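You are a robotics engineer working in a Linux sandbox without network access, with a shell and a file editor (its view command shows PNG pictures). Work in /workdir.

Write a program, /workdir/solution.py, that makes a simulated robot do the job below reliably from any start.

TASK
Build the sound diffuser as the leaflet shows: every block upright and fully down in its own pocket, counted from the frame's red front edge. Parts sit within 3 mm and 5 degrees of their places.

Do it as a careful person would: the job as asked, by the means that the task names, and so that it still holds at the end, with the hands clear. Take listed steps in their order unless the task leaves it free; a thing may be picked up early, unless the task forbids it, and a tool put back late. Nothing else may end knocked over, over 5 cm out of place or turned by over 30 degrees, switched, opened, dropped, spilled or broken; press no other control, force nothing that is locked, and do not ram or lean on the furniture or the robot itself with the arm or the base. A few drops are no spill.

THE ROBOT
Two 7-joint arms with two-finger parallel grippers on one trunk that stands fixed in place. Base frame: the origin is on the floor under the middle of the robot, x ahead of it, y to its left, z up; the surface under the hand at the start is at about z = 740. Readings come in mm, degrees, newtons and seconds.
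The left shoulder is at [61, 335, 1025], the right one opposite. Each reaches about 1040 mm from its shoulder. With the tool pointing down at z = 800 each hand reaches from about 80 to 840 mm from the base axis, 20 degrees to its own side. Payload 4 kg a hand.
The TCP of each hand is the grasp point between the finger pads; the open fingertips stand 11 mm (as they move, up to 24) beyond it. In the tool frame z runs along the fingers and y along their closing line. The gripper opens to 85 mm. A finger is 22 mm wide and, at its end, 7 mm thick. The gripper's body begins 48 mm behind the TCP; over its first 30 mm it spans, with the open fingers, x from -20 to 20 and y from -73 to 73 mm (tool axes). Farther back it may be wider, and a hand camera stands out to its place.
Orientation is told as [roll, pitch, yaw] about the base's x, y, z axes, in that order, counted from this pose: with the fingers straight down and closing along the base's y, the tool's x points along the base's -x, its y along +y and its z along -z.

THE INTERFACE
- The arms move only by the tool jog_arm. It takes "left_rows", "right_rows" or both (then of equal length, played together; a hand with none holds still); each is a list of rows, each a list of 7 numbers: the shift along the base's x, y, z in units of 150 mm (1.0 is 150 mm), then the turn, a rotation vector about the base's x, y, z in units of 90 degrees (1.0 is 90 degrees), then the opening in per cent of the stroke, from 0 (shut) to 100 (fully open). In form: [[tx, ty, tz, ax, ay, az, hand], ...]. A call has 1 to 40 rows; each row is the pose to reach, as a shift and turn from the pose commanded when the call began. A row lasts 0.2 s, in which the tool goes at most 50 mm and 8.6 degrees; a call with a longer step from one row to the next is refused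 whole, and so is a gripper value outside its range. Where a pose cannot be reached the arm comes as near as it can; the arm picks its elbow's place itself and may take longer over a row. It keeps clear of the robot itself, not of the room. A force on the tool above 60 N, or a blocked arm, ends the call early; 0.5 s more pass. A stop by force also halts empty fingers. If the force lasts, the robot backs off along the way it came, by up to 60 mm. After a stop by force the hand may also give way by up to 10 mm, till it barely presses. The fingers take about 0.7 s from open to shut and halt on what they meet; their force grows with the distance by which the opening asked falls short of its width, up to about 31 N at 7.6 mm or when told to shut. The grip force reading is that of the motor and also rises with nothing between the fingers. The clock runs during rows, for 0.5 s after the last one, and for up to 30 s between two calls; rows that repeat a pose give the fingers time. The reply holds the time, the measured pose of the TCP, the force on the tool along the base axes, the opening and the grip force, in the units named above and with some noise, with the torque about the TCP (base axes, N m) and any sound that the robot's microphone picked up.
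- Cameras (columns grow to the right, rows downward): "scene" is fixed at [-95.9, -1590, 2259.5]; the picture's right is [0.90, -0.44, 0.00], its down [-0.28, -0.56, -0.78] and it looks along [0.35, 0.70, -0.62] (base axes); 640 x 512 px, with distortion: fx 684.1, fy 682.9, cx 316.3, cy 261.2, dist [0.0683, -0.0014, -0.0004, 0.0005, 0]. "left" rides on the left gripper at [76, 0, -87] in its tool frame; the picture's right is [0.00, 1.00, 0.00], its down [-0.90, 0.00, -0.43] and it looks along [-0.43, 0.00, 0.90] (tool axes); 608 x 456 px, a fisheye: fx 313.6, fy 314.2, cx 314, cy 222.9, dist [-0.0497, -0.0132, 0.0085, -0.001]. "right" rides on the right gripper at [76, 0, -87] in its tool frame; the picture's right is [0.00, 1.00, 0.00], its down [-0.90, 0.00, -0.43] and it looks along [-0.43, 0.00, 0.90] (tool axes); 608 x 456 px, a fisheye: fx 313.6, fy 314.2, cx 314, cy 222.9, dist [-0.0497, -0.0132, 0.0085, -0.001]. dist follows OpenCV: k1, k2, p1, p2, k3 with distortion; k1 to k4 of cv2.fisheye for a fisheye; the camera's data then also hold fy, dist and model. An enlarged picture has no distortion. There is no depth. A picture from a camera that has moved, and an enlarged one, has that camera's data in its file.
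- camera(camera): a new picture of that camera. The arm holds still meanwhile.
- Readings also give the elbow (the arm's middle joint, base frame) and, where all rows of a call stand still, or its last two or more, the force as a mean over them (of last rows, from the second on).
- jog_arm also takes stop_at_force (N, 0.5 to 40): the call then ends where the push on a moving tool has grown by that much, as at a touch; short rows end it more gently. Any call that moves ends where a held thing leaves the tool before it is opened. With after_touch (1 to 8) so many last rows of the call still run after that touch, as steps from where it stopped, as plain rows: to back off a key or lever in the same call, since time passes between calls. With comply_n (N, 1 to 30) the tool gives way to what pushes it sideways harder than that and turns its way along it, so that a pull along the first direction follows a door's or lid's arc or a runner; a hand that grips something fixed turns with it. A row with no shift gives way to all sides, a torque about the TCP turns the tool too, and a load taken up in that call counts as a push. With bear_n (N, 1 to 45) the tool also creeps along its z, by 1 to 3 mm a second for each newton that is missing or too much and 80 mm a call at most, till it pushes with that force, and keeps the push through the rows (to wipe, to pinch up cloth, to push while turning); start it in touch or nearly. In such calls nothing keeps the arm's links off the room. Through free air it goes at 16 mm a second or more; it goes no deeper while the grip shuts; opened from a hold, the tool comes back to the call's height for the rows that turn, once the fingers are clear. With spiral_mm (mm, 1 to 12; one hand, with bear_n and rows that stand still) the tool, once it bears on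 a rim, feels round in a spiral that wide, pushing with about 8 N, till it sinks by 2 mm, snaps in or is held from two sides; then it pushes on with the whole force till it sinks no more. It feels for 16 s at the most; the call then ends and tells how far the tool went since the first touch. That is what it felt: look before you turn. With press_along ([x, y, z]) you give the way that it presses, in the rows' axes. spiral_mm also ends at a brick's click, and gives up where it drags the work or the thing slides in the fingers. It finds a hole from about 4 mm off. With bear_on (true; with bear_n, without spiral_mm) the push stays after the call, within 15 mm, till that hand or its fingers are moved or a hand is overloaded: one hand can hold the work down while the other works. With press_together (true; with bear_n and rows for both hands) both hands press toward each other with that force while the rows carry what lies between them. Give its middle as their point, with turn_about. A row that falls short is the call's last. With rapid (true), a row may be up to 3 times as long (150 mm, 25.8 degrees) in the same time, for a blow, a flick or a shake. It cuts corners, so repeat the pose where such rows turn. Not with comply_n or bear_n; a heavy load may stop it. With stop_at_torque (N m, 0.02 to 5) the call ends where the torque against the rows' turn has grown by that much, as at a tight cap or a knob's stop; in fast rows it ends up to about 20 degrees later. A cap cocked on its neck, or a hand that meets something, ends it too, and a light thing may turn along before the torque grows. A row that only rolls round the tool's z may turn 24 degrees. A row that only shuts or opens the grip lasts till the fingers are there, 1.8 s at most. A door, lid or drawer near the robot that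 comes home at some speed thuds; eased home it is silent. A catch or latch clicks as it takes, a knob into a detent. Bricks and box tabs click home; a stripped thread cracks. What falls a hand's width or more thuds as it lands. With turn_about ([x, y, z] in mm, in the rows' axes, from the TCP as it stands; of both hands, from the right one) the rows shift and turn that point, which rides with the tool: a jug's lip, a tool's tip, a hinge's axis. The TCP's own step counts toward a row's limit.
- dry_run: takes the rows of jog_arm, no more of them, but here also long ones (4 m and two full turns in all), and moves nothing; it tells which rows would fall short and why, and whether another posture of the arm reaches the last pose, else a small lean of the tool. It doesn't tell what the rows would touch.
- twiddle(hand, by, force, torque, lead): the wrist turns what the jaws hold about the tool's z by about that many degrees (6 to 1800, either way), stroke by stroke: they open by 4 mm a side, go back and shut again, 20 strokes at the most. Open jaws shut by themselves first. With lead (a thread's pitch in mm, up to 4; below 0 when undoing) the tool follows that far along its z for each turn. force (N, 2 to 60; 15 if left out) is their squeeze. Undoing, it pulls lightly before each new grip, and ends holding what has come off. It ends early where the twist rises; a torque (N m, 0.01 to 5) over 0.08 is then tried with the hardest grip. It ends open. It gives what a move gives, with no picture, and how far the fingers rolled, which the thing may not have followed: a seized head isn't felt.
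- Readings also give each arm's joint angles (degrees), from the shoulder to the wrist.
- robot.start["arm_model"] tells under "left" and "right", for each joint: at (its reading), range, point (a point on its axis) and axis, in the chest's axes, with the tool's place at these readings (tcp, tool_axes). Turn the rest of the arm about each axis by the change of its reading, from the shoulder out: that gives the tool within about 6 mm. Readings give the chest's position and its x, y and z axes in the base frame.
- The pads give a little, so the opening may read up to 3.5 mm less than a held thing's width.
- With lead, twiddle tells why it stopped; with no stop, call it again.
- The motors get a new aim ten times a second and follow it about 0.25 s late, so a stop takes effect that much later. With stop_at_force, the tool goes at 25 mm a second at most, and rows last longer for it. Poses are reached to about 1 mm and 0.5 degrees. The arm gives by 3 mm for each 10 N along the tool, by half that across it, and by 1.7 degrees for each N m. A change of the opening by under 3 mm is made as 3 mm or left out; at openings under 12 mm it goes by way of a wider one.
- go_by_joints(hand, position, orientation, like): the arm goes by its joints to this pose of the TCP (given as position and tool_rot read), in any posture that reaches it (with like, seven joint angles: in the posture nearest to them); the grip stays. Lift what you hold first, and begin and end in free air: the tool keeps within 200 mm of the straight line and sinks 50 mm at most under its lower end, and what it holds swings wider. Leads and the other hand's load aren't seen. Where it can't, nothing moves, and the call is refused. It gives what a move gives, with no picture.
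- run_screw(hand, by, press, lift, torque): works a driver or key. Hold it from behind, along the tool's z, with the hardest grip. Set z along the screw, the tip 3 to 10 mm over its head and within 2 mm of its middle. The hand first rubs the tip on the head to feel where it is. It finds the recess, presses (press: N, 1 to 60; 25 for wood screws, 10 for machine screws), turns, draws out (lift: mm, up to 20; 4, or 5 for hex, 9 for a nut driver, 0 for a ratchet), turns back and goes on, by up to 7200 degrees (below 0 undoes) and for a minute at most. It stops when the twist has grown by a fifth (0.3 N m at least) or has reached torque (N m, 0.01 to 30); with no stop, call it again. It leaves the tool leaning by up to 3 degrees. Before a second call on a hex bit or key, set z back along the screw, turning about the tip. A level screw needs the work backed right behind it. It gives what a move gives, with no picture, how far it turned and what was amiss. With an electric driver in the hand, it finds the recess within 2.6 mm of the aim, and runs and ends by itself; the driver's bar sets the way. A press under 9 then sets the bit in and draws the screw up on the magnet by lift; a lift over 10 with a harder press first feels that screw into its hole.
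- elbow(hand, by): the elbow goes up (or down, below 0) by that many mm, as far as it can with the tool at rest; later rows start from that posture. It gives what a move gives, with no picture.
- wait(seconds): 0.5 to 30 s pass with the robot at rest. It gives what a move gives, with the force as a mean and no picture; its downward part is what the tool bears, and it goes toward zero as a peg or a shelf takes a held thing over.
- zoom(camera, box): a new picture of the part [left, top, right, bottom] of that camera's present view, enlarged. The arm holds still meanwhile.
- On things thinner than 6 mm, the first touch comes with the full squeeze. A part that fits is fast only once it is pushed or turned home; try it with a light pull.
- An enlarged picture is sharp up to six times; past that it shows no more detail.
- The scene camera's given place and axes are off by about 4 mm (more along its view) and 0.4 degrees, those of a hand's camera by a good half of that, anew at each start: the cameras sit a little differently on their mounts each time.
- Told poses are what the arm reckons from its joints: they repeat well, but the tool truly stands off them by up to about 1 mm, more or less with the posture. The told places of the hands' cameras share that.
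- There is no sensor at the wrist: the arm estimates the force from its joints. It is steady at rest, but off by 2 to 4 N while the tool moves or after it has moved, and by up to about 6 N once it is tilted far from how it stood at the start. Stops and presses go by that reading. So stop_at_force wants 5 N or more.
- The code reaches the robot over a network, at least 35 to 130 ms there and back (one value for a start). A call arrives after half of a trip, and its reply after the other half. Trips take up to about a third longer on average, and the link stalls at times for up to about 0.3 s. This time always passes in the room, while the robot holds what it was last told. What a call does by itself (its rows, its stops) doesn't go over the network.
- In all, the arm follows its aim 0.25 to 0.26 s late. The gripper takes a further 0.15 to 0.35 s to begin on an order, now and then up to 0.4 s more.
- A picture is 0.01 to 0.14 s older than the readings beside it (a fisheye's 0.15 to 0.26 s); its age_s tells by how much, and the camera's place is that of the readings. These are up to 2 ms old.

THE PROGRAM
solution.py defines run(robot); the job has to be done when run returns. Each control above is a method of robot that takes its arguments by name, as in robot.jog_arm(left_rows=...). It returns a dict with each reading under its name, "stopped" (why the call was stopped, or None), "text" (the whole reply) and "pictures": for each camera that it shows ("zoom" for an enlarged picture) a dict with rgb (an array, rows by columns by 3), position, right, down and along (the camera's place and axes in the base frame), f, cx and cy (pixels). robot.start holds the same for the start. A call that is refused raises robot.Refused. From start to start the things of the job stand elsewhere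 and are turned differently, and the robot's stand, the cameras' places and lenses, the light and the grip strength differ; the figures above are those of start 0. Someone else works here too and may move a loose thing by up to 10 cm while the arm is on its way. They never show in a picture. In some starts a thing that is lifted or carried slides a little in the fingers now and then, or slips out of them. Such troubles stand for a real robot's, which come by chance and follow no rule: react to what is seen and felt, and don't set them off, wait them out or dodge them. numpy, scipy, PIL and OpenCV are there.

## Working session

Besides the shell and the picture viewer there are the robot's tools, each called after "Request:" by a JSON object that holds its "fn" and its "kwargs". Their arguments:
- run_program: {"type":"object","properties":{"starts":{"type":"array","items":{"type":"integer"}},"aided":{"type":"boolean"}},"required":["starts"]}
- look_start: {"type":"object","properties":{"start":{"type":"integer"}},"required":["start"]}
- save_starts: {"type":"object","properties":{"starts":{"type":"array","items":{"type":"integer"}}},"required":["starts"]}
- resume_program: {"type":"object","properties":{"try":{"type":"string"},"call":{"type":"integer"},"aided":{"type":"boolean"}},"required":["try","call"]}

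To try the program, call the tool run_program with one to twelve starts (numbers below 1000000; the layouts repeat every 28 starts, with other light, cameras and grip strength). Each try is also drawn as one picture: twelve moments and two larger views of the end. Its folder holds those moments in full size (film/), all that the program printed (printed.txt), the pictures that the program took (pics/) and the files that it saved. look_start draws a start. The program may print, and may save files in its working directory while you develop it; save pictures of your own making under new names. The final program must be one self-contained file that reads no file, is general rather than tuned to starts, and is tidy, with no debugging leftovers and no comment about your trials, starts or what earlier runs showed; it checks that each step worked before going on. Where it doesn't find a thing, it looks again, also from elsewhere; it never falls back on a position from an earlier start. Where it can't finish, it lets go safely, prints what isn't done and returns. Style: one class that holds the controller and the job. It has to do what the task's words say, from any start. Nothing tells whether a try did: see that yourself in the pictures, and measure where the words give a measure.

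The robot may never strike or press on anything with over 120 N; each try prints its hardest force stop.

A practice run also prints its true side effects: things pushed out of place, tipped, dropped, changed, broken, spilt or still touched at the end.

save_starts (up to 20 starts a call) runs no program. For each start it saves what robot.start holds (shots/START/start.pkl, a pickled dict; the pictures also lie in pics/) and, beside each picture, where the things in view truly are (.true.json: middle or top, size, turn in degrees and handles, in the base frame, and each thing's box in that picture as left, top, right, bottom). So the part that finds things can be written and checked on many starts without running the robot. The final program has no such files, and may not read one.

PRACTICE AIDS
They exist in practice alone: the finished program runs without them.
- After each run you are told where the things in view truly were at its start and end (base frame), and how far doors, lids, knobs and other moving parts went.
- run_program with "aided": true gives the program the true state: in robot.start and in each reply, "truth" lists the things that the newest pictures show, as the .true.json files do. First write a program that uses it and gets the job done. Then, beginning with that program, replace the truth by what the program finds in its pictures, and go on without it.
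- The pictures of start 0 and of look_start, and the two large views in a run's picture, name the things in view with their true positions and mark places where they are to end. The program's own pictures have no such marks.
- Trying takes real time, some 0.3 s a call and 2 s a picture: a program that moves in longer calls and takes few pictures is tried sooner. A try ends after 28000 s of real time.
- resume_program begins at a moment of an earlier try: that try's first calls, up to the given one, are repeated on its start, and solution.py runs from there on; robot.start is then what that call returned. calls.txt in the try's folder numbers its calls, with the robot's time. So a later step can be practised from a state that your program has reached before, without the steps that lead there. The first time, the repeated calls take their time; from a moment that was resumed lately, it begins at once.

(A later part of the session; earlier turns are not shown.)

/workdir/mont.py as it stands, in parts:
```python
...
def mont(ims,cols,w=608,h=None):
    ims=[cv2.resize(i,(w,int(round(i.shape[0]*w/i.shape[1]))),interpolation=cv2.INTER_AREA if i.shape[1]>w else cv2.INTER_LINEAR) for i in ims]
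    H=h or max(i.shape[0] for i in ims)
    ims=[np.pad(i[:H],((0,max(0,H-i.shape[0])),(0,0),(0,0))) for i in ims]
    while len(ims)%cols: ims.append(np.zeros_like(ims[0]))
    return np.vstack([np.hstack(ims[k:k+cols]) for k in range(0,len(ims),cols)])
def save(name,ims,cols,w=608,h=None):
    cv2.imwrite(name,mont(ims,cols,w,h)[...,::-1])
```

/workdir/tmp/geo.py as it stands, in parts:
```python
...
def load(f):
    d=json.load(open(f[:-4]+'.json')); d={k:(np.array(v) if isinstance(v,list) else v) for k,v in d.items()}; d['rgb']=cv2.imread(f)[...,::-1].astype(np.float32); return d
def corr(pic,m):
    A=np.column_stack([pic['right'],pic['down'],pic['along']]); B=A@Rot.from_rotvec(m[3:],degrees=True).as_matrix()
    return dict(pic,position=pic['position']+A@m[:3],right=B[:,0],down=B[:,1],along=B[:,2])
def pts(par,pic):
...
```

View /workdir/tmp/a.png

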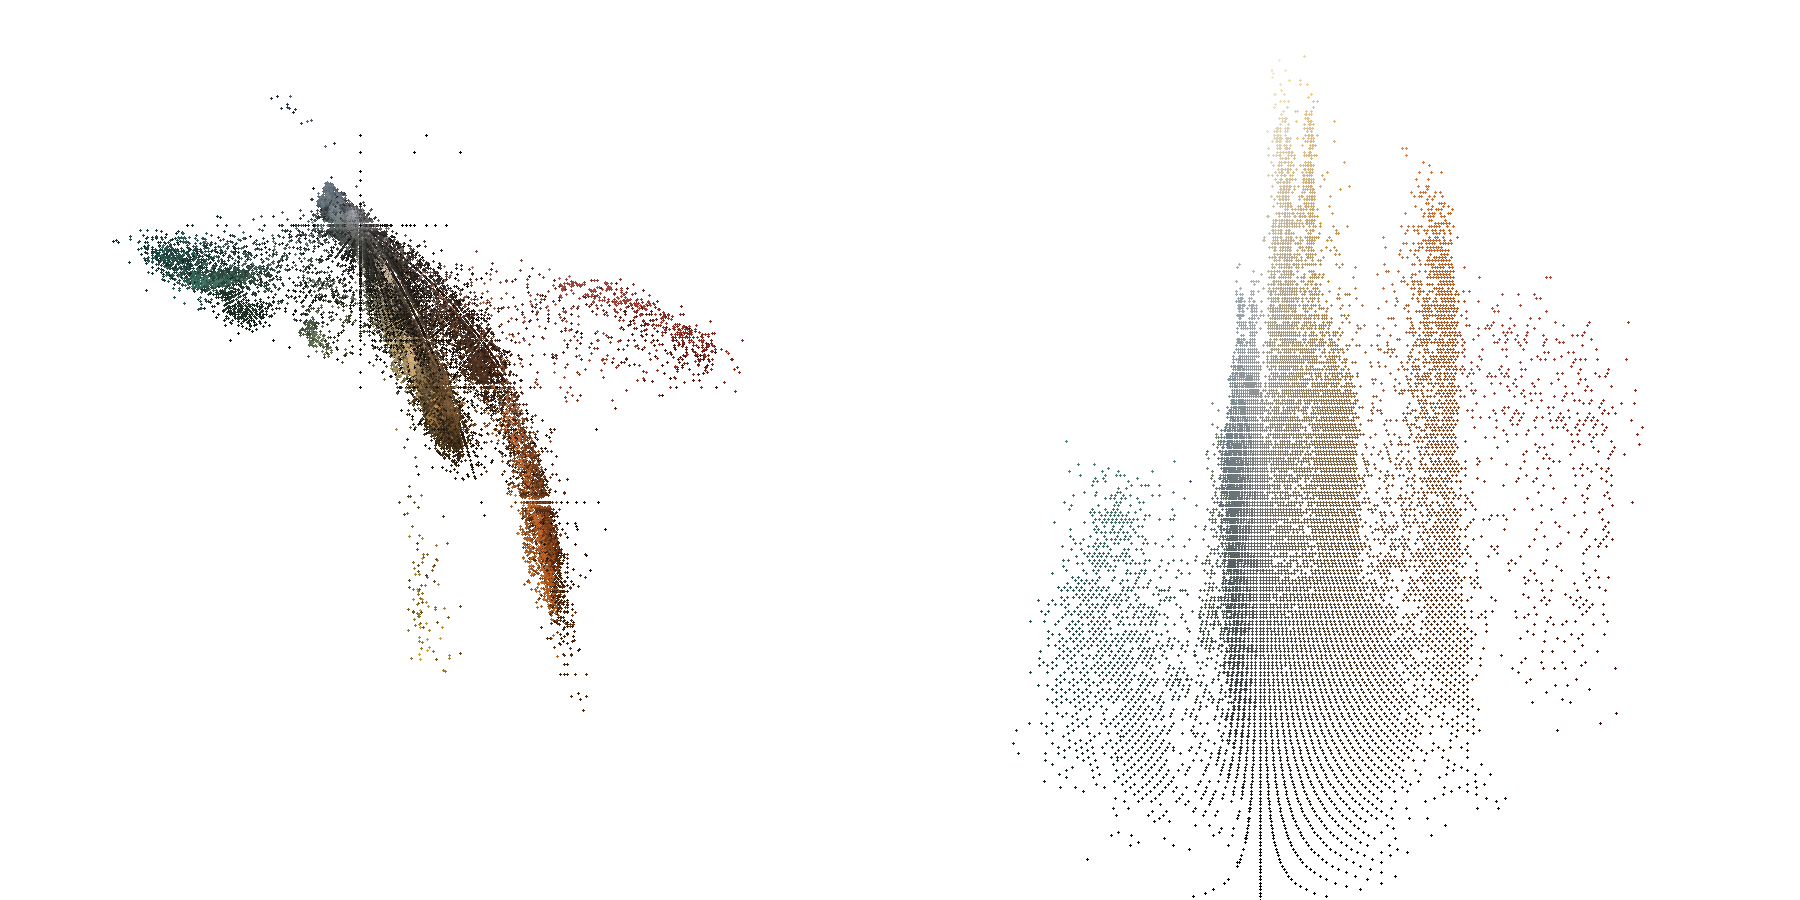

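```bash
cd /workdir; mkdir -p src; cat > src/a_geometry.py <<'EOF'
"""Builds the sound diffuser that the leaflet shows.

Lengths are in mm and angles in degrees, in the robot's base frame unless a name says otherwise.
"""
import itertools
from types import SimpleNamespace

import cv2
import numpy as np
from scipy.ndimage import gaussian_filter1d, maximum_filter
from scipy.spatial.transform import Rotation

TABLE = 740.0
UP = np.array([0.0, 0.0, 1.0])

# The kit. The kinds are listed in the order of the leaflet's steps.
HEIGHTS = {"cream": 34.0, "orange": 56.0, "teal": 78.0, "brown": 100.0}
SIDE = 40.0
ROUNDING = 0.9
COLUMNS, ROWS = 5, 4
CELLS = list(itertools.product(range(COLUMNS), range(ROWS)))
PITCH = 46.0
POCKET = 41.2
FLOOR, SHOULDER, RIM = 18.0, 28.0, 30.0  # of a pocket, above the table
BOARD = (-123.0, 123.0, -114.0, 100.0)  # left, right, front, back, from the middle of the grid
RED_EDGE = (-121.5, 121.5, -112.5, -97.5)

# The robot.
HANDS = {"left": 1, "right": -1}
TOOL_AT_ZERO = np.diag([-1.0, 1.0, -1.0])
STROKE = 85.0


# ---------------------------------------------------------------- geometry

def turned(vector):
    return Rotation.from_rotvec(vector, degrees=True).as_matrix()


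def turn_between(start, end):
    return Rotation.from_matrix(end @ start.T).as_rotvec(degrees=True)


def unit(vectors):
    return vectors / np.maximum(np.linalg.norm(vectors, axis=-1, keepdims=True), 1e-9)


def wrapped(angle):
    return (angle + 180.0) % 360.0 - 180.0


def bearing(vector):
    return np.degrees(np.arctan2(vector[1], vector[0]))


def level(heading):
    return np.array([np.cos(np.radians(heading)), np.sin(np.radians(heading)), 0.0])


def attitude(heading, lean):
    """Tool axes with the fingers leaning towards the heading and the camera on that side."""
    return turned(UP * heading) @ turned([0.0, -lean, 0.0]) @ np.diag([1.0, -1.0, -1.0])


def pose(centre, axes, **more):
    return SimpleNamespace(centre=np.array(centre, float), axes=np.array(axes, float), **more)


def changed(thing, **changes):
    return SimpleNamespace(**{**vars(thing), **changes})


def carried(thing, by):
    """A thing given in the coordinates of a pose, in the coordinates which that pose is given in."""
    return changed(thing, centre=by.centre + by.axes @ thing.centre, axes=by.axes @ thing.axes)


def relative(thing, to):
    return changed(thing, centre=(thing.centre - to.centre) @ to.axes, axes=to.axes.T @ thing.axes)


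def slab(*spans):
    """A box along its owner's axes, from three (low, high) pairs."""
    spans = np.array(spans, float)
    return pose(spans.mean(1), np.eye(3), half=np.abs(spans[:, 1] - spans[:, 0]) / 2)


def block_at(kind, centre, axes):
    return pose(centre, axes, half=np.array([SIDE, SIDE, HEIGHTS[kind]]) / 2, kind=kind)


def corners(box):
    return box.centre + (np.array(list(itertools.product((-1, 1), repeat=3))) * box.half) @ box.axes.T


def top_of(box):
    return corners(box)[:, 2].max()


def tilt_of(block):
    return np.degrees(np.arccos(min(1.0, abs(block.axes[2, 2]))))


def skin(box, spacing):
    """Points all over the faces of a box."""
    steps = [np.linspace(-1, 1, int(np.ceil(2 * half / spacing)) + 1) for half in box.half]
    grid = np.stack(np.meshgrid(*steps), -1).reshape(-1, 3)
    return box.centre + (grid[np.abs(grid).max(1) == 1] * box.half) @ box.axes.T


def clearance(points, boxes):
    """The least distance of the points from the boxes, below zero where one lies inside."""
    least = 1000.0
    for box in boxes:
        out = np.abs((points - box.centre) @ box.axes) - box.half
        least = min(least, (np.linalg.norm(np.maximum(out, 0), axis=1) + np.minimum(out.max(1), 0)).min())
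    return least


def hidden(points, eye, boxes):
    """Which of the points a box hides from the eye."""
    result = np.zeros(len(points), bool)
    rays = points - eye
    for box in boxes:
        origin, steps = (eye - box.centre) @ box.axes, rays @ box.axes
        steps = np.where(np.abs(steps) < 1e-9, 1e-9, steps)
        low, high = (-box.half - origin) / steps, (box.half - origin) / steps
        enter, leave = np.minimum(low, high).max(1), np.maximum(low, high).min(1)
        result |= (enter < leave) & (leave > 0) & (enter < 0.995)
    return result


def pocket_middle(cell):
    """The middle of a pocket's floor in the frame's coordinates; row 0 lies at the red edge."""
    return np.array([(cell[0] - (COLUMNS - 1) / 2) * PITCH, (cell[1] - (ROWS - 1) / 2) * PITCH, FLOOR])


def seated(kind, cell, frame):
    return carried(block_at(kind, pocket_middle(cell) + UP * HEIGHTS[kind] / 2, np.eye(3)), frame)


def frame_boxes(frame):
    """The board and the grid of walls."""
    wide, deep = COLUMNS * PITCH - POCKET / 2 - PITCH * 2, ROWS * PITCH - POCKET / 2 - PITCH * 1.5
    return [carried(slab(BOARD[:2], BOARD[2:], (0, FLOOR)), frame),
            carried(slab((-wide, wide), (-deep, deep), (0, RIM)), frame)]


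def fingertip(opening):
    """How far the fingertips stand beyond the TCP; the fingers swing on links."""
    return np.sqrt(57.15 ** 2 - (opening / 2 - 4.9) ** 2) - 32.7


def finger_boxes(opening):
    tip, inner = fingertip(opening), opening / 2
    boxes = [slab((-20, 20), (-46, 46), (-100, -58))]
    for side in (-1, 1):
        boxes += [slab((-11, 11), (side * inner, side * (inner + 9)), (tip - 37, tip)),
                  slab((-14, 14), (side * (inner + 1), side * (inner + 17)), (tip - 46, tip - 33)),
                  slab((-14, 14), (side * inner, side * (inner + 32)), (tip - 58, tip - 43)),
                  slab((-20, 20), (side * min(inner, 14), side * (59 + inner / 3)), (-95, tip - 54))]
    return boxes


def hand_boxes(opening):
    """The fingers, the wrist, the box at its back and the two camera housings, in tool coordinates."""
    return finger_boxes(opening) + [
        slab((-39, 39), (-39, 39), (-220, -82)), slab((-57, -30), (-14, 14), (-120, -79)),
        slab((35, 100), (-14, 14), (-125, -82)), slab((35, 78), (-46, 46), (-180, -122))]


EOF
cat > src/b_vision.py <<'EOF'
# ---------------------------------------------------------------- pictures

def ramp(values, start, end):
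    return np.clip((values - start) / (end - start), 0.0, 1.0)


def colour_classes(rgb):
    """How much each pixel looks like each material, from 0 to 1, by its chromaticity and brightness."""
    logs = np.log(rgb + 4.0)
    redness, yellowness = logs[..., 0] - logs[..., 1], logs[..., 1] - logs[..., 2]
    value = rgb.max(-1)
    hue, strength = np.degrees(np.arctan2(yellowness, redness)), np.hypot(redness, yellowness)
    woody = ramp(hue, 44, 51) * ramp(hue, 92, 82) * ramp(redness, 0.48, 0.40) * ramp(yellowness, 0.85, 0.7)
    rusty = ramp(hue, 14, 22) * ramp(hue, 68, 62)
    vivid = strength + 0.3 * np.log((value + 4.0) / 100.0)
    teal = ramp(-redness, 0.17, 0.27) * ramp(yellowness + 0.6 * redness, 0.16, 0.06) * ramp(value, 12, 20)
    return {
        "cream": woody * ramp(strength, 0.13, 0.2) * ramp(strength, 0.62, 0.46) * ramp(value, 55, 80),
        "orange": rusty * ramp(redness, 0.36, 0.44) * ramp(vivid, 0.52, 0.66),
        "teal": teal,
        "brown": (ramp(hue, 5, 15) * ramp(hue, 53, 46) * ramp(redness, 0.12, 0.2) * ramp(vivid, 0.66, 0.52)
                  * ramp(value, 12, 20)),
        "wood": woody * ramp(strength, 0.2, 0.32) * ramp(value, 30, 50),
        "red": ramp(hue, 28, 21) * ramp(hue, -15, -5) * ramp(redness, 0.4, 0.55) * ramp(value, 45, 65),
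        "table": ramp(yellowness, 0.14, 0.08) * ramp(redness, 0.11, 0.05) * (1 - teal) * ramp(value, 35, 55),
    }


def make_view(picture, cover=()):
    """A picture ready for measuring; cover holds the boxes of the hand that are in its way."""
    rgb = cv2.GaussianBlur(picture["rgb"].astype(np.float32), (0, 0), 0.7)
    told = pose(picture["position"], np.column_stack([picture[key] for key in ("right", "down", "along")]))
    told.axes = Rotation.from_matrix(told.axes).as_matrix()
    return SimpleNamespace(
        rgb=rgb, colours=colour_classes(cv2.GaussianBlur(rgb, (0, 0), 0.7)), told=told, camera=told,
        focal=np.array([picture["f"], picture.get("fy", picture["f"])]),
        middle=np.array([picture["cx"], picture["cy"]]),
        fisheye=picture["dist"] if picture.get("model") == "fisheye" else None, cover=list(cover))


def project(view, points):
    local = (points - view.camera.centre) @ view.camera.axes
    flat, depth = local[..., :2], local[..., 2:]
    if view.fisheye is None:
        return view.middle + view.focal * flat / np.maximum(depth, 1e-3)
    radius = np.maximum(np.linalg.norm(flat, axis=-1, keepdims=True), 1e-6)
    angle = np.arctan2(radius, depth)
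    bent = angle * np.polyval([*view.fisheye[::-1], 1.0], np.minimum(angle, 1.3) ** 2)
    return view.middle + view.focal * flat * bent / radius


def in_picture(view, points, margin=3):
    pixels = project(view, points)
    inside = ((pixels > margin) & (pixels < np.array(view.rgb.shape[1::-1]) - 1 - margin)).all(-1)
    return inside & (unit(points - view.camera.centre) @ view.camera.axes[:, 2] > 0.55)


def sample(image, pixels):
    """The image's values at an array of pixel positions with two leading axes."""
    return cv2.remap(image, pixels.astype(np.float32), None, cv2.INTER_LINEAR, borderValue=0)


# ---------------------------------------------------------------- fitting outlines

def edges_of(points, along, outward, colour):
    """Edge points that have the colour on their inner side."""
    return SimpleNamespace(points=points, along=np.broadcast_to(along, points.shape),
                           outward=np.broadcast_to(outward, points.shape), colour=colour)


def box_outline(box, eye, colour, spacing=4.0, rounding=ROUNDING):
    """The outline that a box with rounded edges shows to the eye."""
    core = box.half - rounding
    local = (eye - box.centre) @ box.axes
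    parts = []
    for axis in range(3):
        first, second = (axis + 1) % 3, (axis + 2) % 3
        for one, two in itertools.product((-1, 1), repeat=2):
            if (one * local[first] > core[first]) == (two * local[second] > core[second]):
                continue
            steps = np.linspace(-1, 1, max(3, int(2 * core[axis] / spacing))) * (core[axis] - 3)
            out = one * box.axes[:, first] * core[first] + two * box.axes[:, second] * core[second]
            points = box.centre + out + steps[:, None] * box.axes[:, axis]
            normal = unit(np.cross(box.axes[:, axis], points[0] - eye))
            normal *= np.sign(normal @ out)
            parts.append(edges_of(points + rounding * normal, box.axes[:, axis], normal, colour))
    return parts


def frame_outline(frame, eye, filled):
    """The edges of the board, of the empty pockets' floors and of the seated blocks."""
    local = (eye - frame.centre) @ frame.axes
    parts = box_outline(frame_boxes(frame)[0], eye, "wood", spacing=8.0, rounding=1.2)
    grid = frame_boxes(frame)[1]
    parts = [only(part, ~hidden(part.points, eye, [changed(grid, half=grid.half + 2)])) for part in parts]
    steps = np.linspace(-14, 14, 6)[:, None]
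    for cell in CELLS:
        if cell in filled:
            parts += box_outline(seated(filled[cell], cell, frame), eye, filled[cell], spacing=6.0)
            continue
        middle = pocket_middle(cell)
        for side in np.array([[1.0, 0, 0], [0, 1, 0], [-1, 0, 0], [0, -1, 0]]):
            slope = ((local - middle) @ side - POCKET / 2) / (local[2] - SHOULDER)
            if slope < 0.5:
                point = middle + side * POCKET / 2 + UP * (SHOULDER - FLOOR) * (slope > 0)
                along = np.cross(UP, side)
                points = frame.centre + (point + steps * along) @ frame.axes.T
                parts.append(edges_of(points, frame.axes @ along, frame.axes @ side, "wood"))
    return parts


def only(edges, keep):
    return changed(edges, points=edges.points[keep], along=edges.along[keep], outward=edges.outward[keep])


def trace(view, parts, reach, blockers):
    """Seeks the picture's edges across the expected ones.

    Each row of the result is a visible point with the plane through the eye in which its edge was found.
    """
    eye = view.camera.centre
    points, along, outward = (np.concatenate([getattr(part, key) for part in parts])
                              for key in ("points", "along", "outward"))
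    colours = np.concatenate([[part.colour] * len(part.points) for part in parts])
    across = unit(np.cross(along, points - eye))
    across *= np.sign((across * outward).sum(1))[:, None]
    pixel = 1 / np.maximum(np.linalg.norm(project(view, points + across) - project(view, points), axis=1), 1e-3)
    seen = in_picture(view, points, 5) & ~hidden(points - across * 1.5 * pixel[:, None], eye, blockers)
    seen &= ~hidden(points, eye, [changed(box, half=box.half + 1.5) for box in view.cover])
    points, along, across, pixel, colours = points[seen], along[seen], across[seen], pixel[seen], colours[seen]
    if not len(points):
        return np.zeros((0, 9))

    step = np.maximum(0.6 * pixel, reach / 12)
    offsets = step[:, None] * np.arange(-18, 19)
    profile, own = 0.0, np.zeros(offsets.shape)
    for shift in (-1.3, 0.0, 1.3):
        pixels = project(view, (points + shift * along)[:, None] + offsets[..., None] * across[:, None])
        profile = profile + sample(view.rgb, pixels) / 3
        for colour in set(colours):
            rows = colours == colour
            own[rows] += sample(view.colours[colour], pixels[rows]) / 3
    slope = np.linalg.norm(gaussian_filter1d(profile, 1.0, axis=1, order=1), axis=2)
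    contrast = 4 * slope / (gaussian_filter1d(profile.max(2), 3.0, axis=1) + 25)
    inner = (np.roll(own, 3, axis=1) + np.roll(own, 5, axis=1)) / 2
    outer = (np.roll(own, -3, axis=1) + np.roll(own, -5, axis=1)) / 2
    limit = np.maximum(reach, 1.8 * pixel)[:, None]
    peak = (slope >= np.roll(slope, 1, axis=1)) & (slope > np.roll(slope, -1, axis=1)) & (np.abs(offsets) <= limit)
    score = peak * np.sqrt(contrast) * np.maximum(inner - 0.85 * outer, 0) * (1 - 0.4 * (offsets / limit) ** 2)
    rows, best = np.arange(len(points)), np.clip(score.argmax(1), 1, 35)
    before, at, after = slope[rows, best - 1], slope[rows, best], slope[rows, best + 1]
    found = offsets[rows, best] + step * np.clip((before - after) / (2 * (before - 2 * at + after) - 1e-6), -1, 1)
    normals = unit(np.cross(along, points + found[:, None] * across - eye))
    misses = (normals * (eye - points)).sum(1)
    return np.column_stack([points, normals, misses, np.maximum(0.3, 0.6 * pixel), ramp(score[rows, best], 0.08, 0.25)])


def twist_rows(traced, about):
    """How each traced point moves across its edge with a shift and a turn about a point."""
    return np.column_stack([traced[:, 3:6], np.radians(np.cross(traced[:, :3] - about, traced[:, 3:6]))])


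def twisted(thing, twist):
    return changed(thing, centre=thing.centre + twist[:3], axes=turned(twist[3:]) @ thing.axes)


def robust_step(rows, traced, reach, offset, spread):
    """Least squares that ignores stray edges, with a prior that draws the offset back to zero.

    Returns the step and the standard errors. Neighbouring points err alike, so each counts for a quarter.
    """
    misses, noise, trust = traced[:, 6:].T
    step = np.zeros(rows.shape[1])
    for scale in (reach / 2, reach / 3, reach / 5, reach / 8):
        width = np.maximum(scale, noise)
        weights = 0.25 * trust / noise ** 2 / (1 + ((misses - rows @ step) / width) ** 2) ** 2
        normal = rows.T @ (rows * weights[:, None]) + np.diag(spread ** -2.0)
        step = np.linalg.solve(normal, rows.T @ (weights * misses) - offset / spread ** 2)
    return step, np.sqrt(np.diag(np.linalg.inv(normal)))


def fit(thing, outline, views, blockers, spread, reaches=(6, 3, 1.5), basis=np.eye(3)):
    """Moves a thing till its outline lies on the pictures' edges.

    spread tells how far it may shift along and turn about the axes of basis. The result also holds the
    number of visible points, the share of them that found their edge, and the standard errors.
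    """
    spread, offset = np.maximum(np.array(spread, float), 1e-3), np.zeros(6)
    to_base = np.kron(np.eye(2), basis)
    for reach in reaches:
        traced = np.concatenate([trace(view, outline(thing, view.camera.centre), reach, blockers(thing))
                                 for view in views])
        rows = twist_rows(traced, thing.centre) @ to_base
        step, errors = robust_step(rows, traced, reach, offset, spread)
        thing, offset = twisted(thing, to_base @ step), offset + step
    hits = traced[:, 8] * (np.abs(traced[:, 6] - rows @ step) < 2 * traced[:, 7])
    return changed(thing, visible=len(hits), support=hits.sum() / max(len(hits), 1), errors=errors)


def fit_block(block, views, others, spread=(20, 20, 0, 0, 0, 20), **options):
    return fit(block, lambda box, eye: box_outline(box, eye, block.kind), views, lambda _: others, spread, **options)


def fit_frame(frame, filled, views, others, spread=(20, 20, 0, 0, 0, 10), **options):
    def blockers(moved):
        return others + [seated(kind, cell, moved) for cell, kind in filled.items()]
    return fit(frame, lambda moved, eye: frame_outline(moved, eye, filled), views, blockers, spread, **options)


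def fit_mount(frame, views):
    """Finds how a camera truly sits on its hand, from views of the empty frame taken in several attitudes."""
    mount, offset = pose(np.zeros(3), np.eye(3)), np.zeros(12)
    spread = np.array([2.5] * 3 + [0.3] * 3 + [20, 20, 0.5, 0.03, 0.03, 10])
    for reach in (8, 5, 3, 1.5, 1.5):
        rows, traces = [], []
        for view in views:
            view.camera = carried(mount, view.told)
            traced = trace(view, frame_outline(frame, view.camera.centre, {}), reach, [])
            traced[:, 8] *= min(1.0, 40 / max(traced[:, 8].sum(), 1))
            rows.append(np.column_stack([-twist_rows(traced, view.camera.centre) @ np.kron(np.eye(2), view.told.axes),
                                         twist_rows(traced, frame.centre)]))
            traces.append(traced)
        step, _ = robust_step(np.concatenate(rows), np.concatenate(traces), max(reach, 5), offset, spread)
        mount, frame, offset = twisted(mount, step[:6]), twisted(frame, step[6:]), offset + step
    return mount


# ---------------------------------------------------------------- searching the table

def table_grid(area, spacing):
    xs, ys = np.arange(area[0], area[1], spacing), np.arange(area[2], area[3], spacing)
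    return np.stack(np.meshgrid(xs, ys, [TABLE], indexing="ij"), -1)[:, :, 0]


def mapped(views, grid, heights, images):
    """The sum of what all views show at the grid's points, lifted to each of the heights."""
    total = 0.0
    for view, height in itertools.product(views, heights):
        points = grid + UP * height
        steep = ramp(-unit(points - view.camera.centre)[..., 2], 0.45, 0.8)
        total = total + sample(np.dstack(images(view.colours)), project(view, points)) * steep[..., None]
    return (total / len(heights)).astype(np.float32)


def stencil(rectangle, heading, spacing):
    """A filter kernel that averages over a turned rectangle (left, right, front, back)."""
    size = int(np.hypot(np.abs(rectangle[:2]).max(), np.abs(rectangle[2:]).max()) / spacing) + 1
    steps = np.arange(-size, size + 1) * spacing
    local = np.stack(np.meshgrid(steps, steps, indexing="ij"), -1) @ turned(UP * heading)[:2, :2]
    inside = np.minimum(local - rectangle[::2], rectangle[1::2] - local).min(-1)
    kernel = ramp(inside, -spacing / 2, spacing / 2).astype(np.float32)
    return kernel / kernel.sum()


def averaged(image, rectangle, heading, spacing):
    return cv2.filter2D(image, -1, stencil(np.array(rectangle), heading, spacing), borderType=cv2.BORDER_CONSTANT)


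def peaks(scores, headings, grid, least, apart):
    """Places and headings of the score's peaks, the best first."""
    scores = np.array(scores)
    best = scores.max(0)
    spots = np.argwhere((best == maximum_filter(best, apart)) & (best > least))
    return [(grid[i, j], headings[scores[:, i, j].argmax()]) for i, j in sorted(spots, key=lambda s: -best[tuple(s)])]


def find_frame(views, area, filled):
    """The frame, known by its red edge beside a board that hides the table; None if it isn't seen."""
    spacing, headings = 4.0, np.arange(0, 360, 3.0)
    grid = table_grid(area, spacing)
    red, bare, wood = np.moveaxis(mapped(views, grid, [FLOOR], lambda c: [c["red"], c["table"], c["wood"]]), -1, 0)
    total = red + bare + wood + 0.3
    scores = [averaged(red / total, RED_EDGE, heading, spacing)
              + averaged((0.5 * wood - bare) / total, BOARD, heading, spacing) for heading in headings]
    fits = [fit_frame(pose(centre, turned(UP * heading)), filled, views, [], reaches=(12, 8, 4, 3))
            for centre, heading in peaks(scores, headings, grid, 0.15, 15)[:3]]
    fits = [frame for frame in fits if frame.visible > 100 and frame.support > 0.3]
    return max(fits, key=lambda frame: frame.support, default=None)


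def block_guesses(views, area, kind, lying):
    """Places on the table where the views' colours suit a standing or a lying block."""
    spacing, length = 3.0, HEIGHTS[kind] if lying else SIDE
    height = SIDE if lying else HEIGHTS[kind]
    grid = table_grid(area, spacing)
    own, bare = np.moveaxis(mapped(views, grid, [height, height, height / 2, 2],
                                   lambda c: [c[kind], c["table"]]), -1, 0)
    share = own / (own + bare + 0.25)
    shape, headings = np.array([-length, length, -SIDE, SIDE]) / 2, np.arange(0, 180 if lying else 90, 9.0)
    scores = [1.6 * averaged(share, shape, heading, spacing)
              - 0.9 * averaged(share, shape + [-8, 8, -8, 8], heading, spacing) for heading in headings]
    stance = turned([0, 90, 0]) if lying else np.eye(3)
    return [block_at(kind, centre + UP * height / 2, turned(UP * heading) @ stance)
            for centre, heading in peaks(scores, headings, grid, 0.5, 9)[:20]]


def overlapping(block, boxes):
    return clearance(skin(changed(block, half=block.half - 4), 10), boxes) < 0


def find_blocks(views, area, kinds, known, lying=False):
    """The blocks on the table that the views show, besides the known boxes."""
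    guesses = [guess for kind in kinds for stance in {False, lying} for guess in block_guesses(views, area, kind, stance)
               if not overlapping(guess, known)]
    found = []
    for least in (0.7, 0.55, 0.45):
        guesses = [fit_block(guess, views, known + found) for guess in guesses if not overlapping(guess, found)]
        for guess in sorted(guesses, key=lambda block: -block.support):
            if guess.support > least and guess.visible > 25 and not overlapping(guess, known + found):
                found.append(guess)
    return found


EOF
cat > tmp/t1.py <<'EOF'
import sys; sys.path.insert(0,'.')
exec(open('src/a_geometry.py').read()+open('src/b_vision.py').read())
import pickle,json,mont,time
PAL={'cream':(255,255,150),'orange':(255,120,0),'teal':(0,220,200),'brown':(150,0,200),'red':(255,0,0),'table':(40,60,140)}
def paint(v):
    o=sum(v.colours[k][...,None]*np.array(c) for k,c in PAL.items())+np.maximum(v.colours['wood']-v.colours['cream'],0)[...,None]*np.array([90,130,30])
    return np.clip(o,0,255).astype(np.uint8)
if __name__=='__main__':
    ims=[]
    for i,c in((1,'left'),(4,'right'),(6,'left'),(7,'right'),(9,'left'),(12,'right')):
        d=pickle.load(open(f'shots/{i}/start.pkl','rb')); v=make_view(d['pictures'][c]); ims+=[d['pictures'][c]['rgb'],paint(v)]
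    mont.save('tmp/a.png',ims,4,470)
EOF
python3 tmp/t1.py
```

```text
(no output)
```

View /workdir/tmp/a.png

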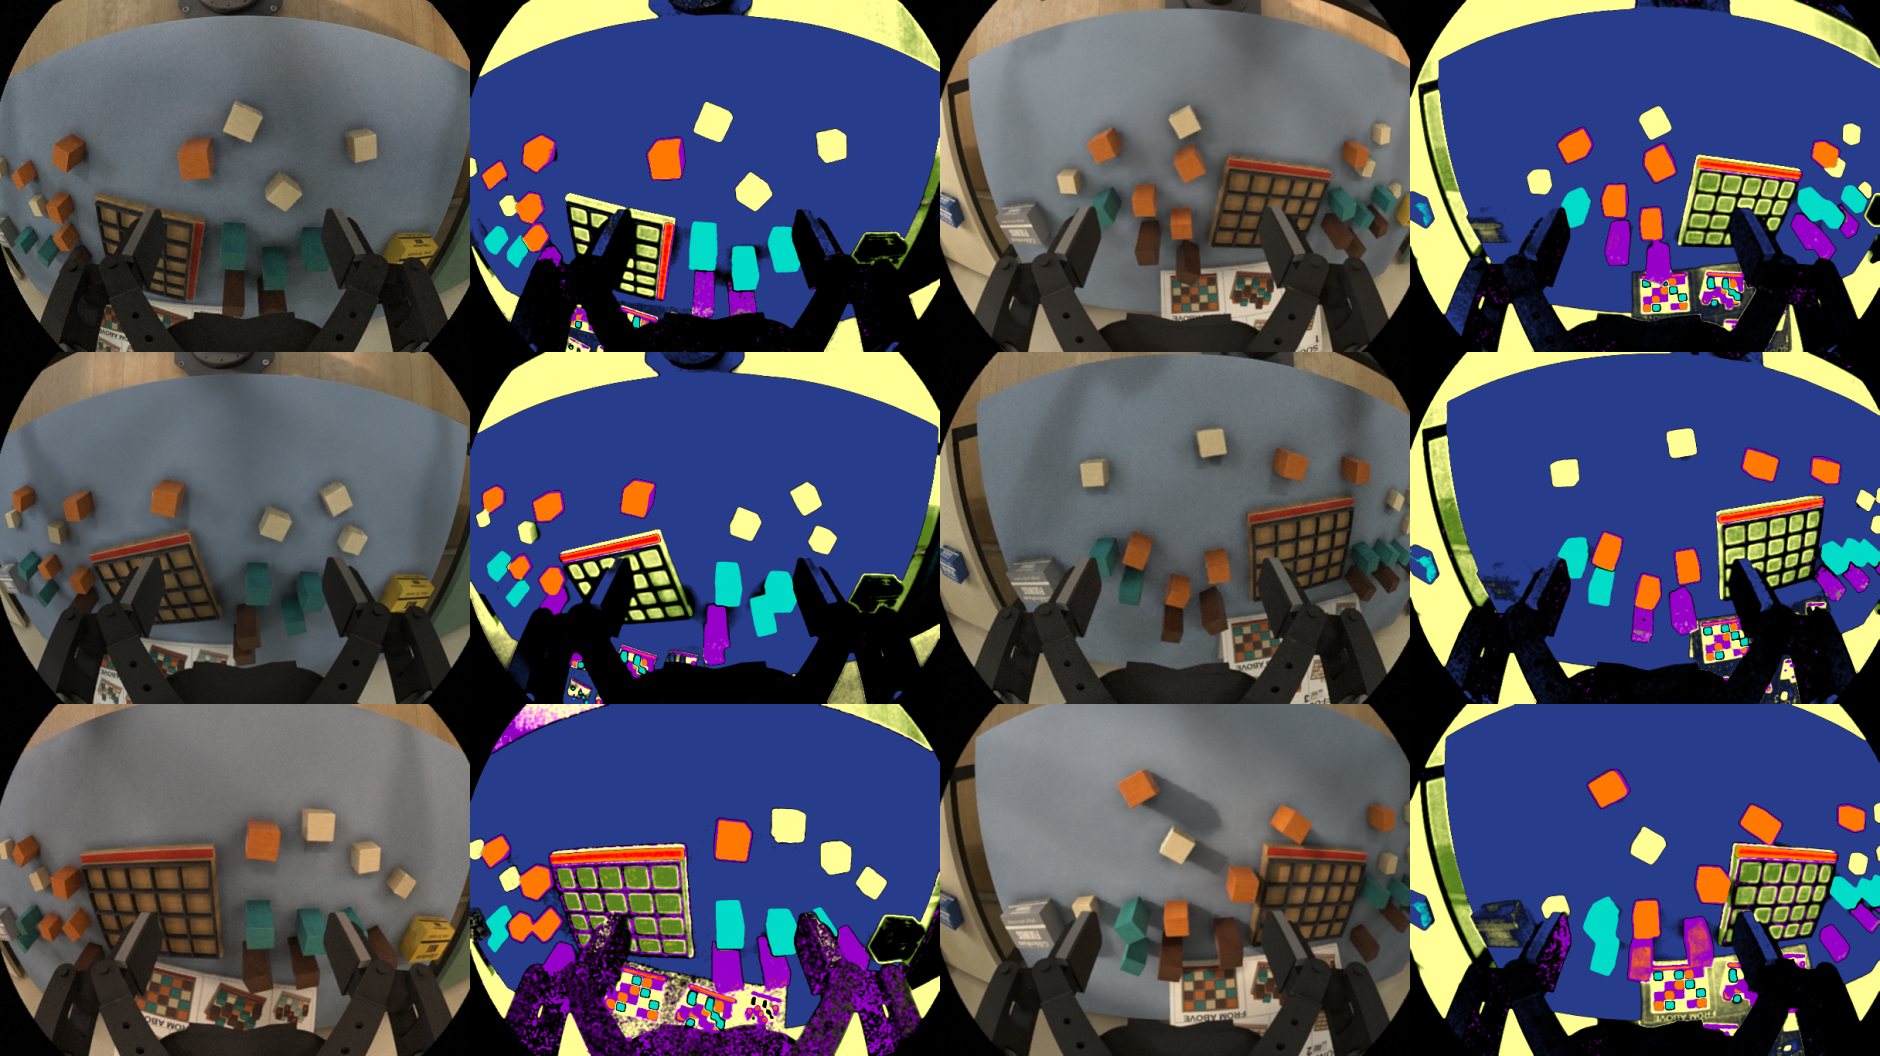

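```bash
cd /workdir; cat > tmp/t2.py <<'EOF'
import sys; sys.path.insert(0,'.')
exec(open('tmp/t1.py').read().split("if __name__")[0])
np.set_printoptions(suppress=True,precision=2,linewidth=200)
def ab(c): l=np.log(np.array(c)+4.); return np.array([l[0]-l[1],l[1]-l[2],np.max(c)])
L=pickle.load(open('runs/005_start2/log.pkl','rb'))
for k in (0,3,5,9,12,14,18,63,66):
    a,b=make_view(L[k]['pic']),make_view(L[k+1]['pic'])
    H,W=b.rgb.shape[:2]; u=np.stack(np.meshgrid(np.arange(10,W-10,8),np.arange(10,H-10,8)),-1)
    X=b.camera.centre+200*np.concatenate([(u-b.middle)/b.focal,np.ones(u.shape[:2]+(1,))],-1)@b.camera.axes.T
    ca,cb=sample(a.rgb,project(a,X)).reshape(-1,3),sample(b.rgb,u).reshape(-1,3); ok=ca.min(1)>30
    best=min(((np.abs(sample(a.rgb,project(a,X)+[dx,dy]).reshape(-1,3)*np.median(cb[ok]/ca[ok],0)-cb).mean(),dx,dy) for dx in np.arange(-1,1.01,.125) for dy in np.arange(-1,1.01,.125)))
    print(L[k]['tag'],'zoom/fish',np.median(cb[ok]/ca[ok],0),'body',ab(np.median(a.rgb[425:450,280:350].reshape(-1,3),0)),'table',ab(np.median(a.rgb[a.colours['table']>.5],0)),np.round(best,2))
for i in range(14):
  d=pickle.load(open(f'shots/{i}/start.pkl','rb'))
  for c in('left','right'):
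    a=make_view(d['pictures'][c]); T=json.load(open(f'shots/{i}/pics/000_{c}.true.json'))['things']
    o=[]
    for k in('cream','orange','teal'):
        X=np.array([t['centre'][:2]+[t['foot_top_z'][1]] for t in T if k in t['name'] and t['centre'][0]<620 and abs(t['centre'][1]-a.camera.centre[1])<300]).reshape(1,-1,3)
        o.append(ab(np.median(sample(a.rgb,project(a,X))[0],0)) if X.size else '')
    if c=='left' or i in(4,9): print(i,c,'body',ab(np.median(a.rgb[425:450,280:350].reshape(-1,3),0)),'table',ab(np.median(a.rgb[a.colours['table']>.5],0)),*o)
EOF
python3 tmp/t2.py
```

```text
pre zoom/fish [1.02 1.02 1.02] body [ 0.09  0.11 39.45] table [ -0.03  -0.02 134.4 ] [ 2.21 -0.5   0.  ]
hover zoom/fish [1.08 1.08 1.09] body [ 0.15  0.22 27.77] table [ -0.02  -0.   101.31] [ 3.27 -0.25 -0.38]
low zoom/fish [0.93 0.92 0.92] body [ 0.14  0.22 30.29] table [ -0.02  -0.   110.34] [ 3.76 -0.5  -0.62]
pre zoom/fish [0.94 0.94 0.93] body [ 0.15  0.23 33.04] table [ -0.03  -0.01 112.47] [ 3.02 -0.25 -0.38]
hover zoom/fish [0.94 0.94 0.94] body [ 0.15  0.22 34.27] table [ -0.01   0.   101.05] [ 3.18 -0.12 -0.12]
low zoom/fish [0.94 0.94 0.94] body [ 0.15  0.23 34.08] table [-0.01  0.01 94.  ] [ 4.39 -0.25 -0.25]
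pre zoom/fish [0.93 0.93 0.93] body [ 0.12  0.17 31.88] table [ -0.03  -0.03 131.8 ] [ 2.25 -0.38 -0.62]
pre zoom/fish [0.91 0.91 0.91] body [ 0.14  0.21 36.92] table [ -0.03  -0.01 131.28] [ 2.06 -0.5  -0.5 ]
hover zoom/fish [0.91 0.91 0.9 ] body [ 0.14  0.22 34.43] table [ -0.02  -0.   120.74] [ 3.17 -0.38 -0.5 ]
0 left body [ 0.08  0.15 46.14] table [ -0.06  -0.02 152.44] [  0.11   0.31 234.04] [  0.56   0.87 208.48] 
1 left body [ 0.06  0.13 26.45] table [ -0.08  -0.05 108.04] [  0.12   0.32 156.74] [  0.61   0.85 157.34] 
2 left body [ 0.13  0.13 40.39] table [ -0.    -0.   122.07] [  0.19   0.33 229.32] [  0.64   0.84 200.32] [ -0.53   0.15 111.04]
3 left body [ 0.05  0.13 35.38] table [ -0.08  -0.02 126.6 ] [  0.12   0.32 188.62] [  0.57   0.88 178.41] [-0.37  0.11 70.36]
4 left body [ 0.1   0.13 32.14] table [ -0.04  -0.03 104.65] [  0.16   0.35 163.38] [  0.63   0.86 142.81] 
4 right body [ 0.08  0.12 38.68] table [ -0.04  -0.02 120.84] [  0.15   0.31 209.16] [  0.62   0.91 178.32] 
5 left body [ 0.09  0.14 50.9 ] table [ -0.03  -0.   141.06] [  0.15   0.36 229.47] [  0.59   0.85 198.29] 
6 left body [ 0.06  0.11 26.56] table [ -0.1   -0.08 112.31] [  0.1    0.27 166.95] [  0.55   0.81 156.9 ] 
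7 left body [ 0.06  0.16 35.24] table [ -0.09  -0.01 118.4 ] [  0.1    0.33 199.41] [  0.56   0.85 156.54] 
8 left body [ 0.13  0.23 28.74] table [ -0.04   0.   127.85] [  0.17   0.38 199.78] [  0.63   0.99 176.98] 
9 left body [ 0.16  0.16 41.01] table [  0.02   0.   113.82] [  0.21   0.37 208.24] [  0.66   0.95 178.45] 
9 right body [ 0.1   0.15 35.91] table [ -0.04  -0.02 114.57] [  0.15   0.33 191.47] [  0.63   0.95 165.12] 
10 left body [ 0.08  0.15 45.41] table [ -0.05  -0.   138.74] [  0.14   0.34 233.01] [  0.59   0.78 172.63] [ -0.55   0.16 110.3 ]
11 left body [ 0.09  0.14 38.3 ] table [ -0.03  -0.   111.78] [  0.17   0.36 191.53] [  0.62   0.84 160.28] [ -0.5    0.14 110.66]
12 left body [ 0.13  0.19 36.2 ] table [ -0.     0.03 101.43] [  0.2    0.4  171.02] [  0.65   0.88 179.33] 
13 left body [ 0.01  0.11 28.82] table [ -0.12  -0.05 111.46] [  0.08   0.29 178.47] [  0.55   0.88 143.91] [-0.63  0.11 87.64]
```

```bash
cd /workdir; python3 - <<'EOF'
s=open('src/b_vision.py').read()
s=s.replace('''def make_view(picture, cover=()):
    """A picture ready for measuring; cover holds the boxes of the hand that are in its way."""
    rgb = cv2.GaussianBlur(picture["rgb"].astype(np.float32), (0, 0), 0.7)
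''','''def white_balance(picture):
    """Gains that take a camera's colour cast out, judged by the blue-grey table."""
    rgb = cv2.blur(picture["rgb"].astype(np.float32), (5, 5)).reshape(-1, 3)
    logs = np.log(rgb + 4.0)
    table = (rgb.min(1) > 50) & (logs[:, 0] - logs[:, 2] < 0.15) & (np.abs(logs[:, 0] - logs[:, 1]) < 0.2)
    if table.mean() < 0.05:
        return np.ones(3)
    return np.exp(np.array([-0.07, 0.0, 0.025]) - np.median(logs[table] - logs[table, 1:2], 0))


def make_view(picture, gains, cover):
    """A picture ready for measuring; cover holds the boxes of the hand that are in its way."""
    rgb = cv2.GaussianBlur((picture["rgb"] * gains).astype(np.float32), (0, 0), 0.7)
''')
s=s.replace('middle=np.array([picture["cx"], picture["cy"]]),','middle=np.array([picture["cx"], picture["cy"]]) - 0.5,')
s=s.replace('cover=list(cover))','cover=cover)')
s+='''# ---------------------------------------------------------------- the leaflet

def quadrilaterals(view):
    """The four-cornered drawings on the paper in a picture without distortion, as clockwise pixel corners."""
    grey = view.rgb[..., 2]
    paper = cv2.blur(cv2.dilate(cv2.medianBlur(grey, 5), np.ones((61, 61), np.uint8)), (61, 61))
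    for share, thin in itertools.product((0.8, 0.7, 0.6), (7, 13)):
        ink = (grey < share * paper).astype(np.uint8)
        ink = cv2.morphologyEx(ink, cv2.MORPH_OPEN, np.ones((thin, thin), np.uint8))
        ink = cv2.morphologyEx(ink, cv2.MORPH_CLOSE, np.ones((3, 3), np.uint8))
        for contour in cv2.findContours(ink, cv2.RETR_LIST, cv2.CHAIN_APPROX_NONE)[0]:
            hull = cv2.convexHull(contour)
            quad = cv2.approxPolyDP(hull, 0.03 * cv2.arcLength(hull, True), True)
            if len(quad) == 4 and cv2.contourArea(quad) > max(3000, 0.9 * cv2.contourArea(hull)):
                yield quad[:, 0].astype(np.float32)


def read_plan(view):
    """The leaflet's view from above: which kind goes in which pocket, and the drawing's corner rays."""
    left, right, front, back = BOARD
    board = np.float32([[left, front], [left, back], [right, back], [right, front]])
    patch = np.stack(np.meshgrid(*[np.linspace(-12, 12, 5)] * 2), -1).reshape(-1, 2)
    spots = np.array([pocket_middle(cell)[:2] + patch for cell in CELLS])
    edge = np.column_stack([np.linspace(-110, 110, 25), np.full(25, np.mean(RED_EDGE[2:]))])[None]
    kinds, best = list(HEIGHTS), None
    for quad, quarter in itertools.product(quadrilaterals(view), range(4)):
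        quad = np.roll(quad, quarter, axis=0)
        mapping = cv2.getPerspectiveTransform(board, quad)
        red = sample(view.colours["red"], cv2.perspectiveTransform(edge, mapping)).mean()
        pixels = cv2.perspectiveTransform(spots, mapping)
        votes = np.array([sample(view.colours[kind], pixels).mean(1) for kind in kinds])
        ranked = np.sort(votes, axis=0)
        sureness = min(red, (ranked[-1] - ranked[-2]).min())
        if sureness > 0.25 and (best is None or sureness > best.sureness):
            rays = unit(np.column_stack([(quad - view.middle) / view.focal, np.ones(4)]) @ view.camera.axes.T)
            best = SimpleNamespace(plan={cell: kinds[index] for cell, index in zip(CELLS, votes.argmax(0))},
                                   sureness=sureness, eye=view.camera.centre, rays=rays)
    return best


def nearest_point(eyes, rays):
    """The point that lies nearest to all the lines."""
    across = [np.eye(3) - np.outer(ray, ray) for ray in rays]
    return np.linalg.solve(sum(across) + 1e-9 * np.eye(3), sum(part @ eye for part, eye in zip(across, eyes)))


'''
open('src/b_vision.py','w').write(s)
EOF
cat > tmp/t3.py <<'EOF'
import sys; sys.path.insert(0,'.')
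exec(open('tmp/t1.py').read().split("if __name__")[0])
np.set_printoptions(suppress=True,precision=2,linewidth=200)
def V(l,st):
    h=l['cam']; tool=pose(*l['pose'][h])
    return make_view(l['pic'],white_balance(st['pictures'][h]),[carried(b,tool) for b in finger_boxes(l['opening'][h])])
for n in(1,3):
    L=pickle.load(open(f'runs/003_start{n}/log.pkl','rb')); st=pickle.load(open(f'shots/{n}/start.pkl','rb'))
    T={}
    for l in L:
        for t in l['truth']: T[tuple(t['centre'])]=t
    t0=time.time()
    sv=[V(l,st) for l in L if l['tag']=='survey']
    fr=find_frame(sv,(280,950,-450,450),{}); print('frame',fr.centre-7*fr.axes[:,1],bearing(fr.axes[:,0]),fr.support,fr.visible,time.time()-t0)
    views=[]
    for h in('left','right'):
        vs=[V(l,st) for l in L if l['tag']=='framez' and l['cam']==h]
        m=fit_mount(fr,vs); print(h,m.centre,Rotation.from_matrix(m.axes).as_rotvec(degrees=True))
        for tag in('framez','frame'):
          for v in [V(l,st) for l in L if l['tag']==tag and l['cam']==h]:
            v.camera=carried(m,v.told); f=fit_frame(fr,{},[v],[],spread=(9,9,2,.3,.3,3))
            if tag=='framez': print('  ',f.centre,np.round(turn_between(np.eye(3),f.axes)[2],2),f.axes[:2,2]*57.3,round(f.support,2),f.visible,f.errors)
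        for l in L:
            if l['cam']==h and l['tag'] in('survey','leaf'): v=V(l,st); v.camera=carried(m,v.told); views.append(v)
            if l['cam']==h and l['tag']=='leafz':
                r=read_plan(V(l,st)); print(r and (round(r.sureness,2),[''.join(r.plan[c,w][0] for c in range(5)) for w in (3,2,1,0)]))
    t0=time.time()
    B=find_blocks(views,(280,950,-750,750),HEIGHTS,frame_boxes(fr),lying=True); print(len(B),time.time()-t0)
    for b in B:
        t=min(T.values(),key=lambda t:np.linalg.norm(t['centre']-b.centre))
        print(b.kind[0],np.round(b.centre-t['centre'],1),round((bearing(b.axes[:,0])-t['yaw']+45)%90-45,1),round(tilt_of(b)),round(b.support,2),b.visible,end=' | ')
    print()
EOF
python3 tmp/t3.py
```

```text
frame [ 726.31 -141.19  740.  ] 167.6331371291297 0.6518847316742671 867 1.5197012424468994
left [-0.3  -0.6  -0.85] [ 0.1  -0.07  0.15]
   [ 722.29 -149.44  739.62] 167.38 [0.12 0.02] 0.83 439 [0.06 0.06 0.16 0.14 0.13 0.04]
   [ 722.62 -148.73  740.07] 167.52 [ 0.15 -0.  ] 0.93 444 [0.05 0.05 0.14 0.13 0.11 0.03]
   [ 722.55 -148.58  740.07] 167.43 [0.07 0.1 ] 0.91 356 [0.07 0.07 0.18 0.16 0.14 0.04]
   [ 722.53 -148.79  740.01] 167.5 [0.04 0.07] 0.96 228 [0.09 0.09 0.33 0.17 0.21 0.06]
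(np.float32(0.99), ['obcto', 'tcbob', 'ctobc', 'botct'])
right [ 2.34  1.56 -4.15] [-0.21 -0.02  0.15]
   [ 722.28 -149.09  740.28] 167.43 [ 0.12 -0.05] 0.94 441 [0.05 0.05 0.14 0.12 0.12 0.03]
   [ 722.2  -149.2   740.18] 167.4 [0.12 0.01] 0.87 447 [0.06 0.05 0.16 0.14 0.11 0.03]
   [ 722.2  -149.18  739.72] 167.47 [ 0.16 -0.04] 0.92 389 [0.06 0.06 0.17 0.16 0.13 0.04]
   [ 722.12 -149.11  740.04] 167.41 [ 0.08 -0.05] 0.99 206 [0.09 0.1  0.36 0.2  0.22 0.06]
(np.float32(1.0), ['obcto', 'tcbob', 'ctobc', 'botct'])
18 6.938162088394165
c [-0.9  0.6 -0. ] 0.6 0 1.0 52 | o [-0.3  0.5 -0. ] -2.8 0 0.94 62 | t [-0.3  0.9 -0. ] -1.3 0 0.88 222 | b [63.9 11.9 22. ] 1.6 0 0.86 231 | c [-1.3  1.7  0. ] 0.3 0 0.85 57 | t [-0.6  0.1 -0. ] -1.0 0 0.84 271 | t [-0.4 -0.2 -0. ] 0.2 0 0.84 222 | t [-0.6  0.8 -0. ] 2.5 0 0.78 197 | c [ 0.1  1.3 -0. ] -0.9 0 0.75 95 | t [-0.4  0.9 -0. ] 0.5 0 0.74 155 | b [ 61.4 -75.7  11. ] -6.5 0 0.73 323 | o [-1.7  1.4 -0. ] -0.3 0 0.72 79 | b [74.1 -1.  11. ] -29.2 0 0.78 271 | b [127.1  14.2  22. ] -2.9 0 0.73 221 | o [-0.7  0.9  0. ] -2.5 0 0.73 107 | b [35.9 66.  11. ] 5.1 0 0.65 213 | o [-12.3   9.6  -8. ] -2.2 90 0.48 49 | o [-1.  -1.8 -0. ] -5.5 0 0.45 45 | 
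frame [ 501.73 -152.3   740.  ] 2.732882071762909 0.49356006038692424 482 1.097053050994873
left [1.08 0.13 0.83] [ 0.15 -0.03  0.16]
   [ 499.11 -149.84  740.04] 2.55 [-0.01  0.08] 0.93 422 [0.06 0.05 0.15 0.13 0.13 0.03]
   [ 499.7  -149.23  739.7 ] 2.64 [0.04 0.05] 0.9 432 [0.05 0.05 0.15 0.14 0.11 0.03]
   [ 499.58 -149.03  739.81] 2.5 [-0.09  0.04] 0.91 376 [0.06 0.06 0.17 0.15 0.12 0.04]
   [ 499.59 -149.29  739.94] 2.64 [-0.04  0.05] 0.99 214 [0.09 0.09 0.35 0.19 0.22 0.06]
(np.float32(1.0), ['obcto', 'tcbob', 'ctobc', 'botct'])
right [2.6  0.42 1.47] [-0.04  0.03  0.24]
   [ 499.84 -147.57  740.21] 2.54 [-0.13 -0.05] 0.89 419 [0.06 0.06 0.16 0.14 0.13 0.04]
   [ 499.85 -147.84  739.91] 2.42 [-0.14 -0.07] 0.9 442 [0.05 0.05 0.15 0.13 0.11 0.03]
   [ 499.68 -147.83  739.82] 2.57 [-0.15 -0.07] 0.92 341 [0.07 0.07 0.18 0.16 0.13 0.04]
   [ 499.9  -147.62  739.92] 2.5 [-0.1  -0.11] 0.99 216 [0.09 0.1  0.34 0.18 0.22 0.07]
(np.float32(1.0), ['obcto', 'tcbob', 'ctobc', 'botct'])
17 7.110522985458374
t [ 2.   0.2 -0. ] 0.2 0 0.99 211 | t [ 2.5  0.1 -0. ] 2.0 0 0.97 290 | t [ 2.4  0.2 -0. ] 2.2 0 0.96 222 | o [ 2.3  1.2 -0. ] 0.1 0 0.94 168 | t [ 2.3  0.1 -0. ] -3.2 0 0.91 250 | b [-31.6 -76.1  11. ] 7.3 0 0.9 336 | b [79.7 85.6 11. ] 41.5 0 0.88 258 | c [0.3 3.5 3. ] -36.9 90 0.88 112 | o [ 2.3  0.3 -0. ] 0.4 0 0.87 186 | b [ 114.  -111.5   11. ] 31.5 0 0.86 336 | c [ 1.7  0.4 -0. ] -0.6 0 0.85 168 | b [87.6  2.4 22. ] -9.3 0 0.81 252 | t [ 1.8  0.4 -0. ] -2.2 0 0.72 296 | o [1.5 0.3 0. ] 0.9 0 0.72 106 | b [128.4  69.3  11. ] -33.5 0 0.8 207 | c [1.2 0.5 0. ] 0.3 0 0.72 150 | o [1.5 0.6 0. ] -0.3 0 0.67 51 | 
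```

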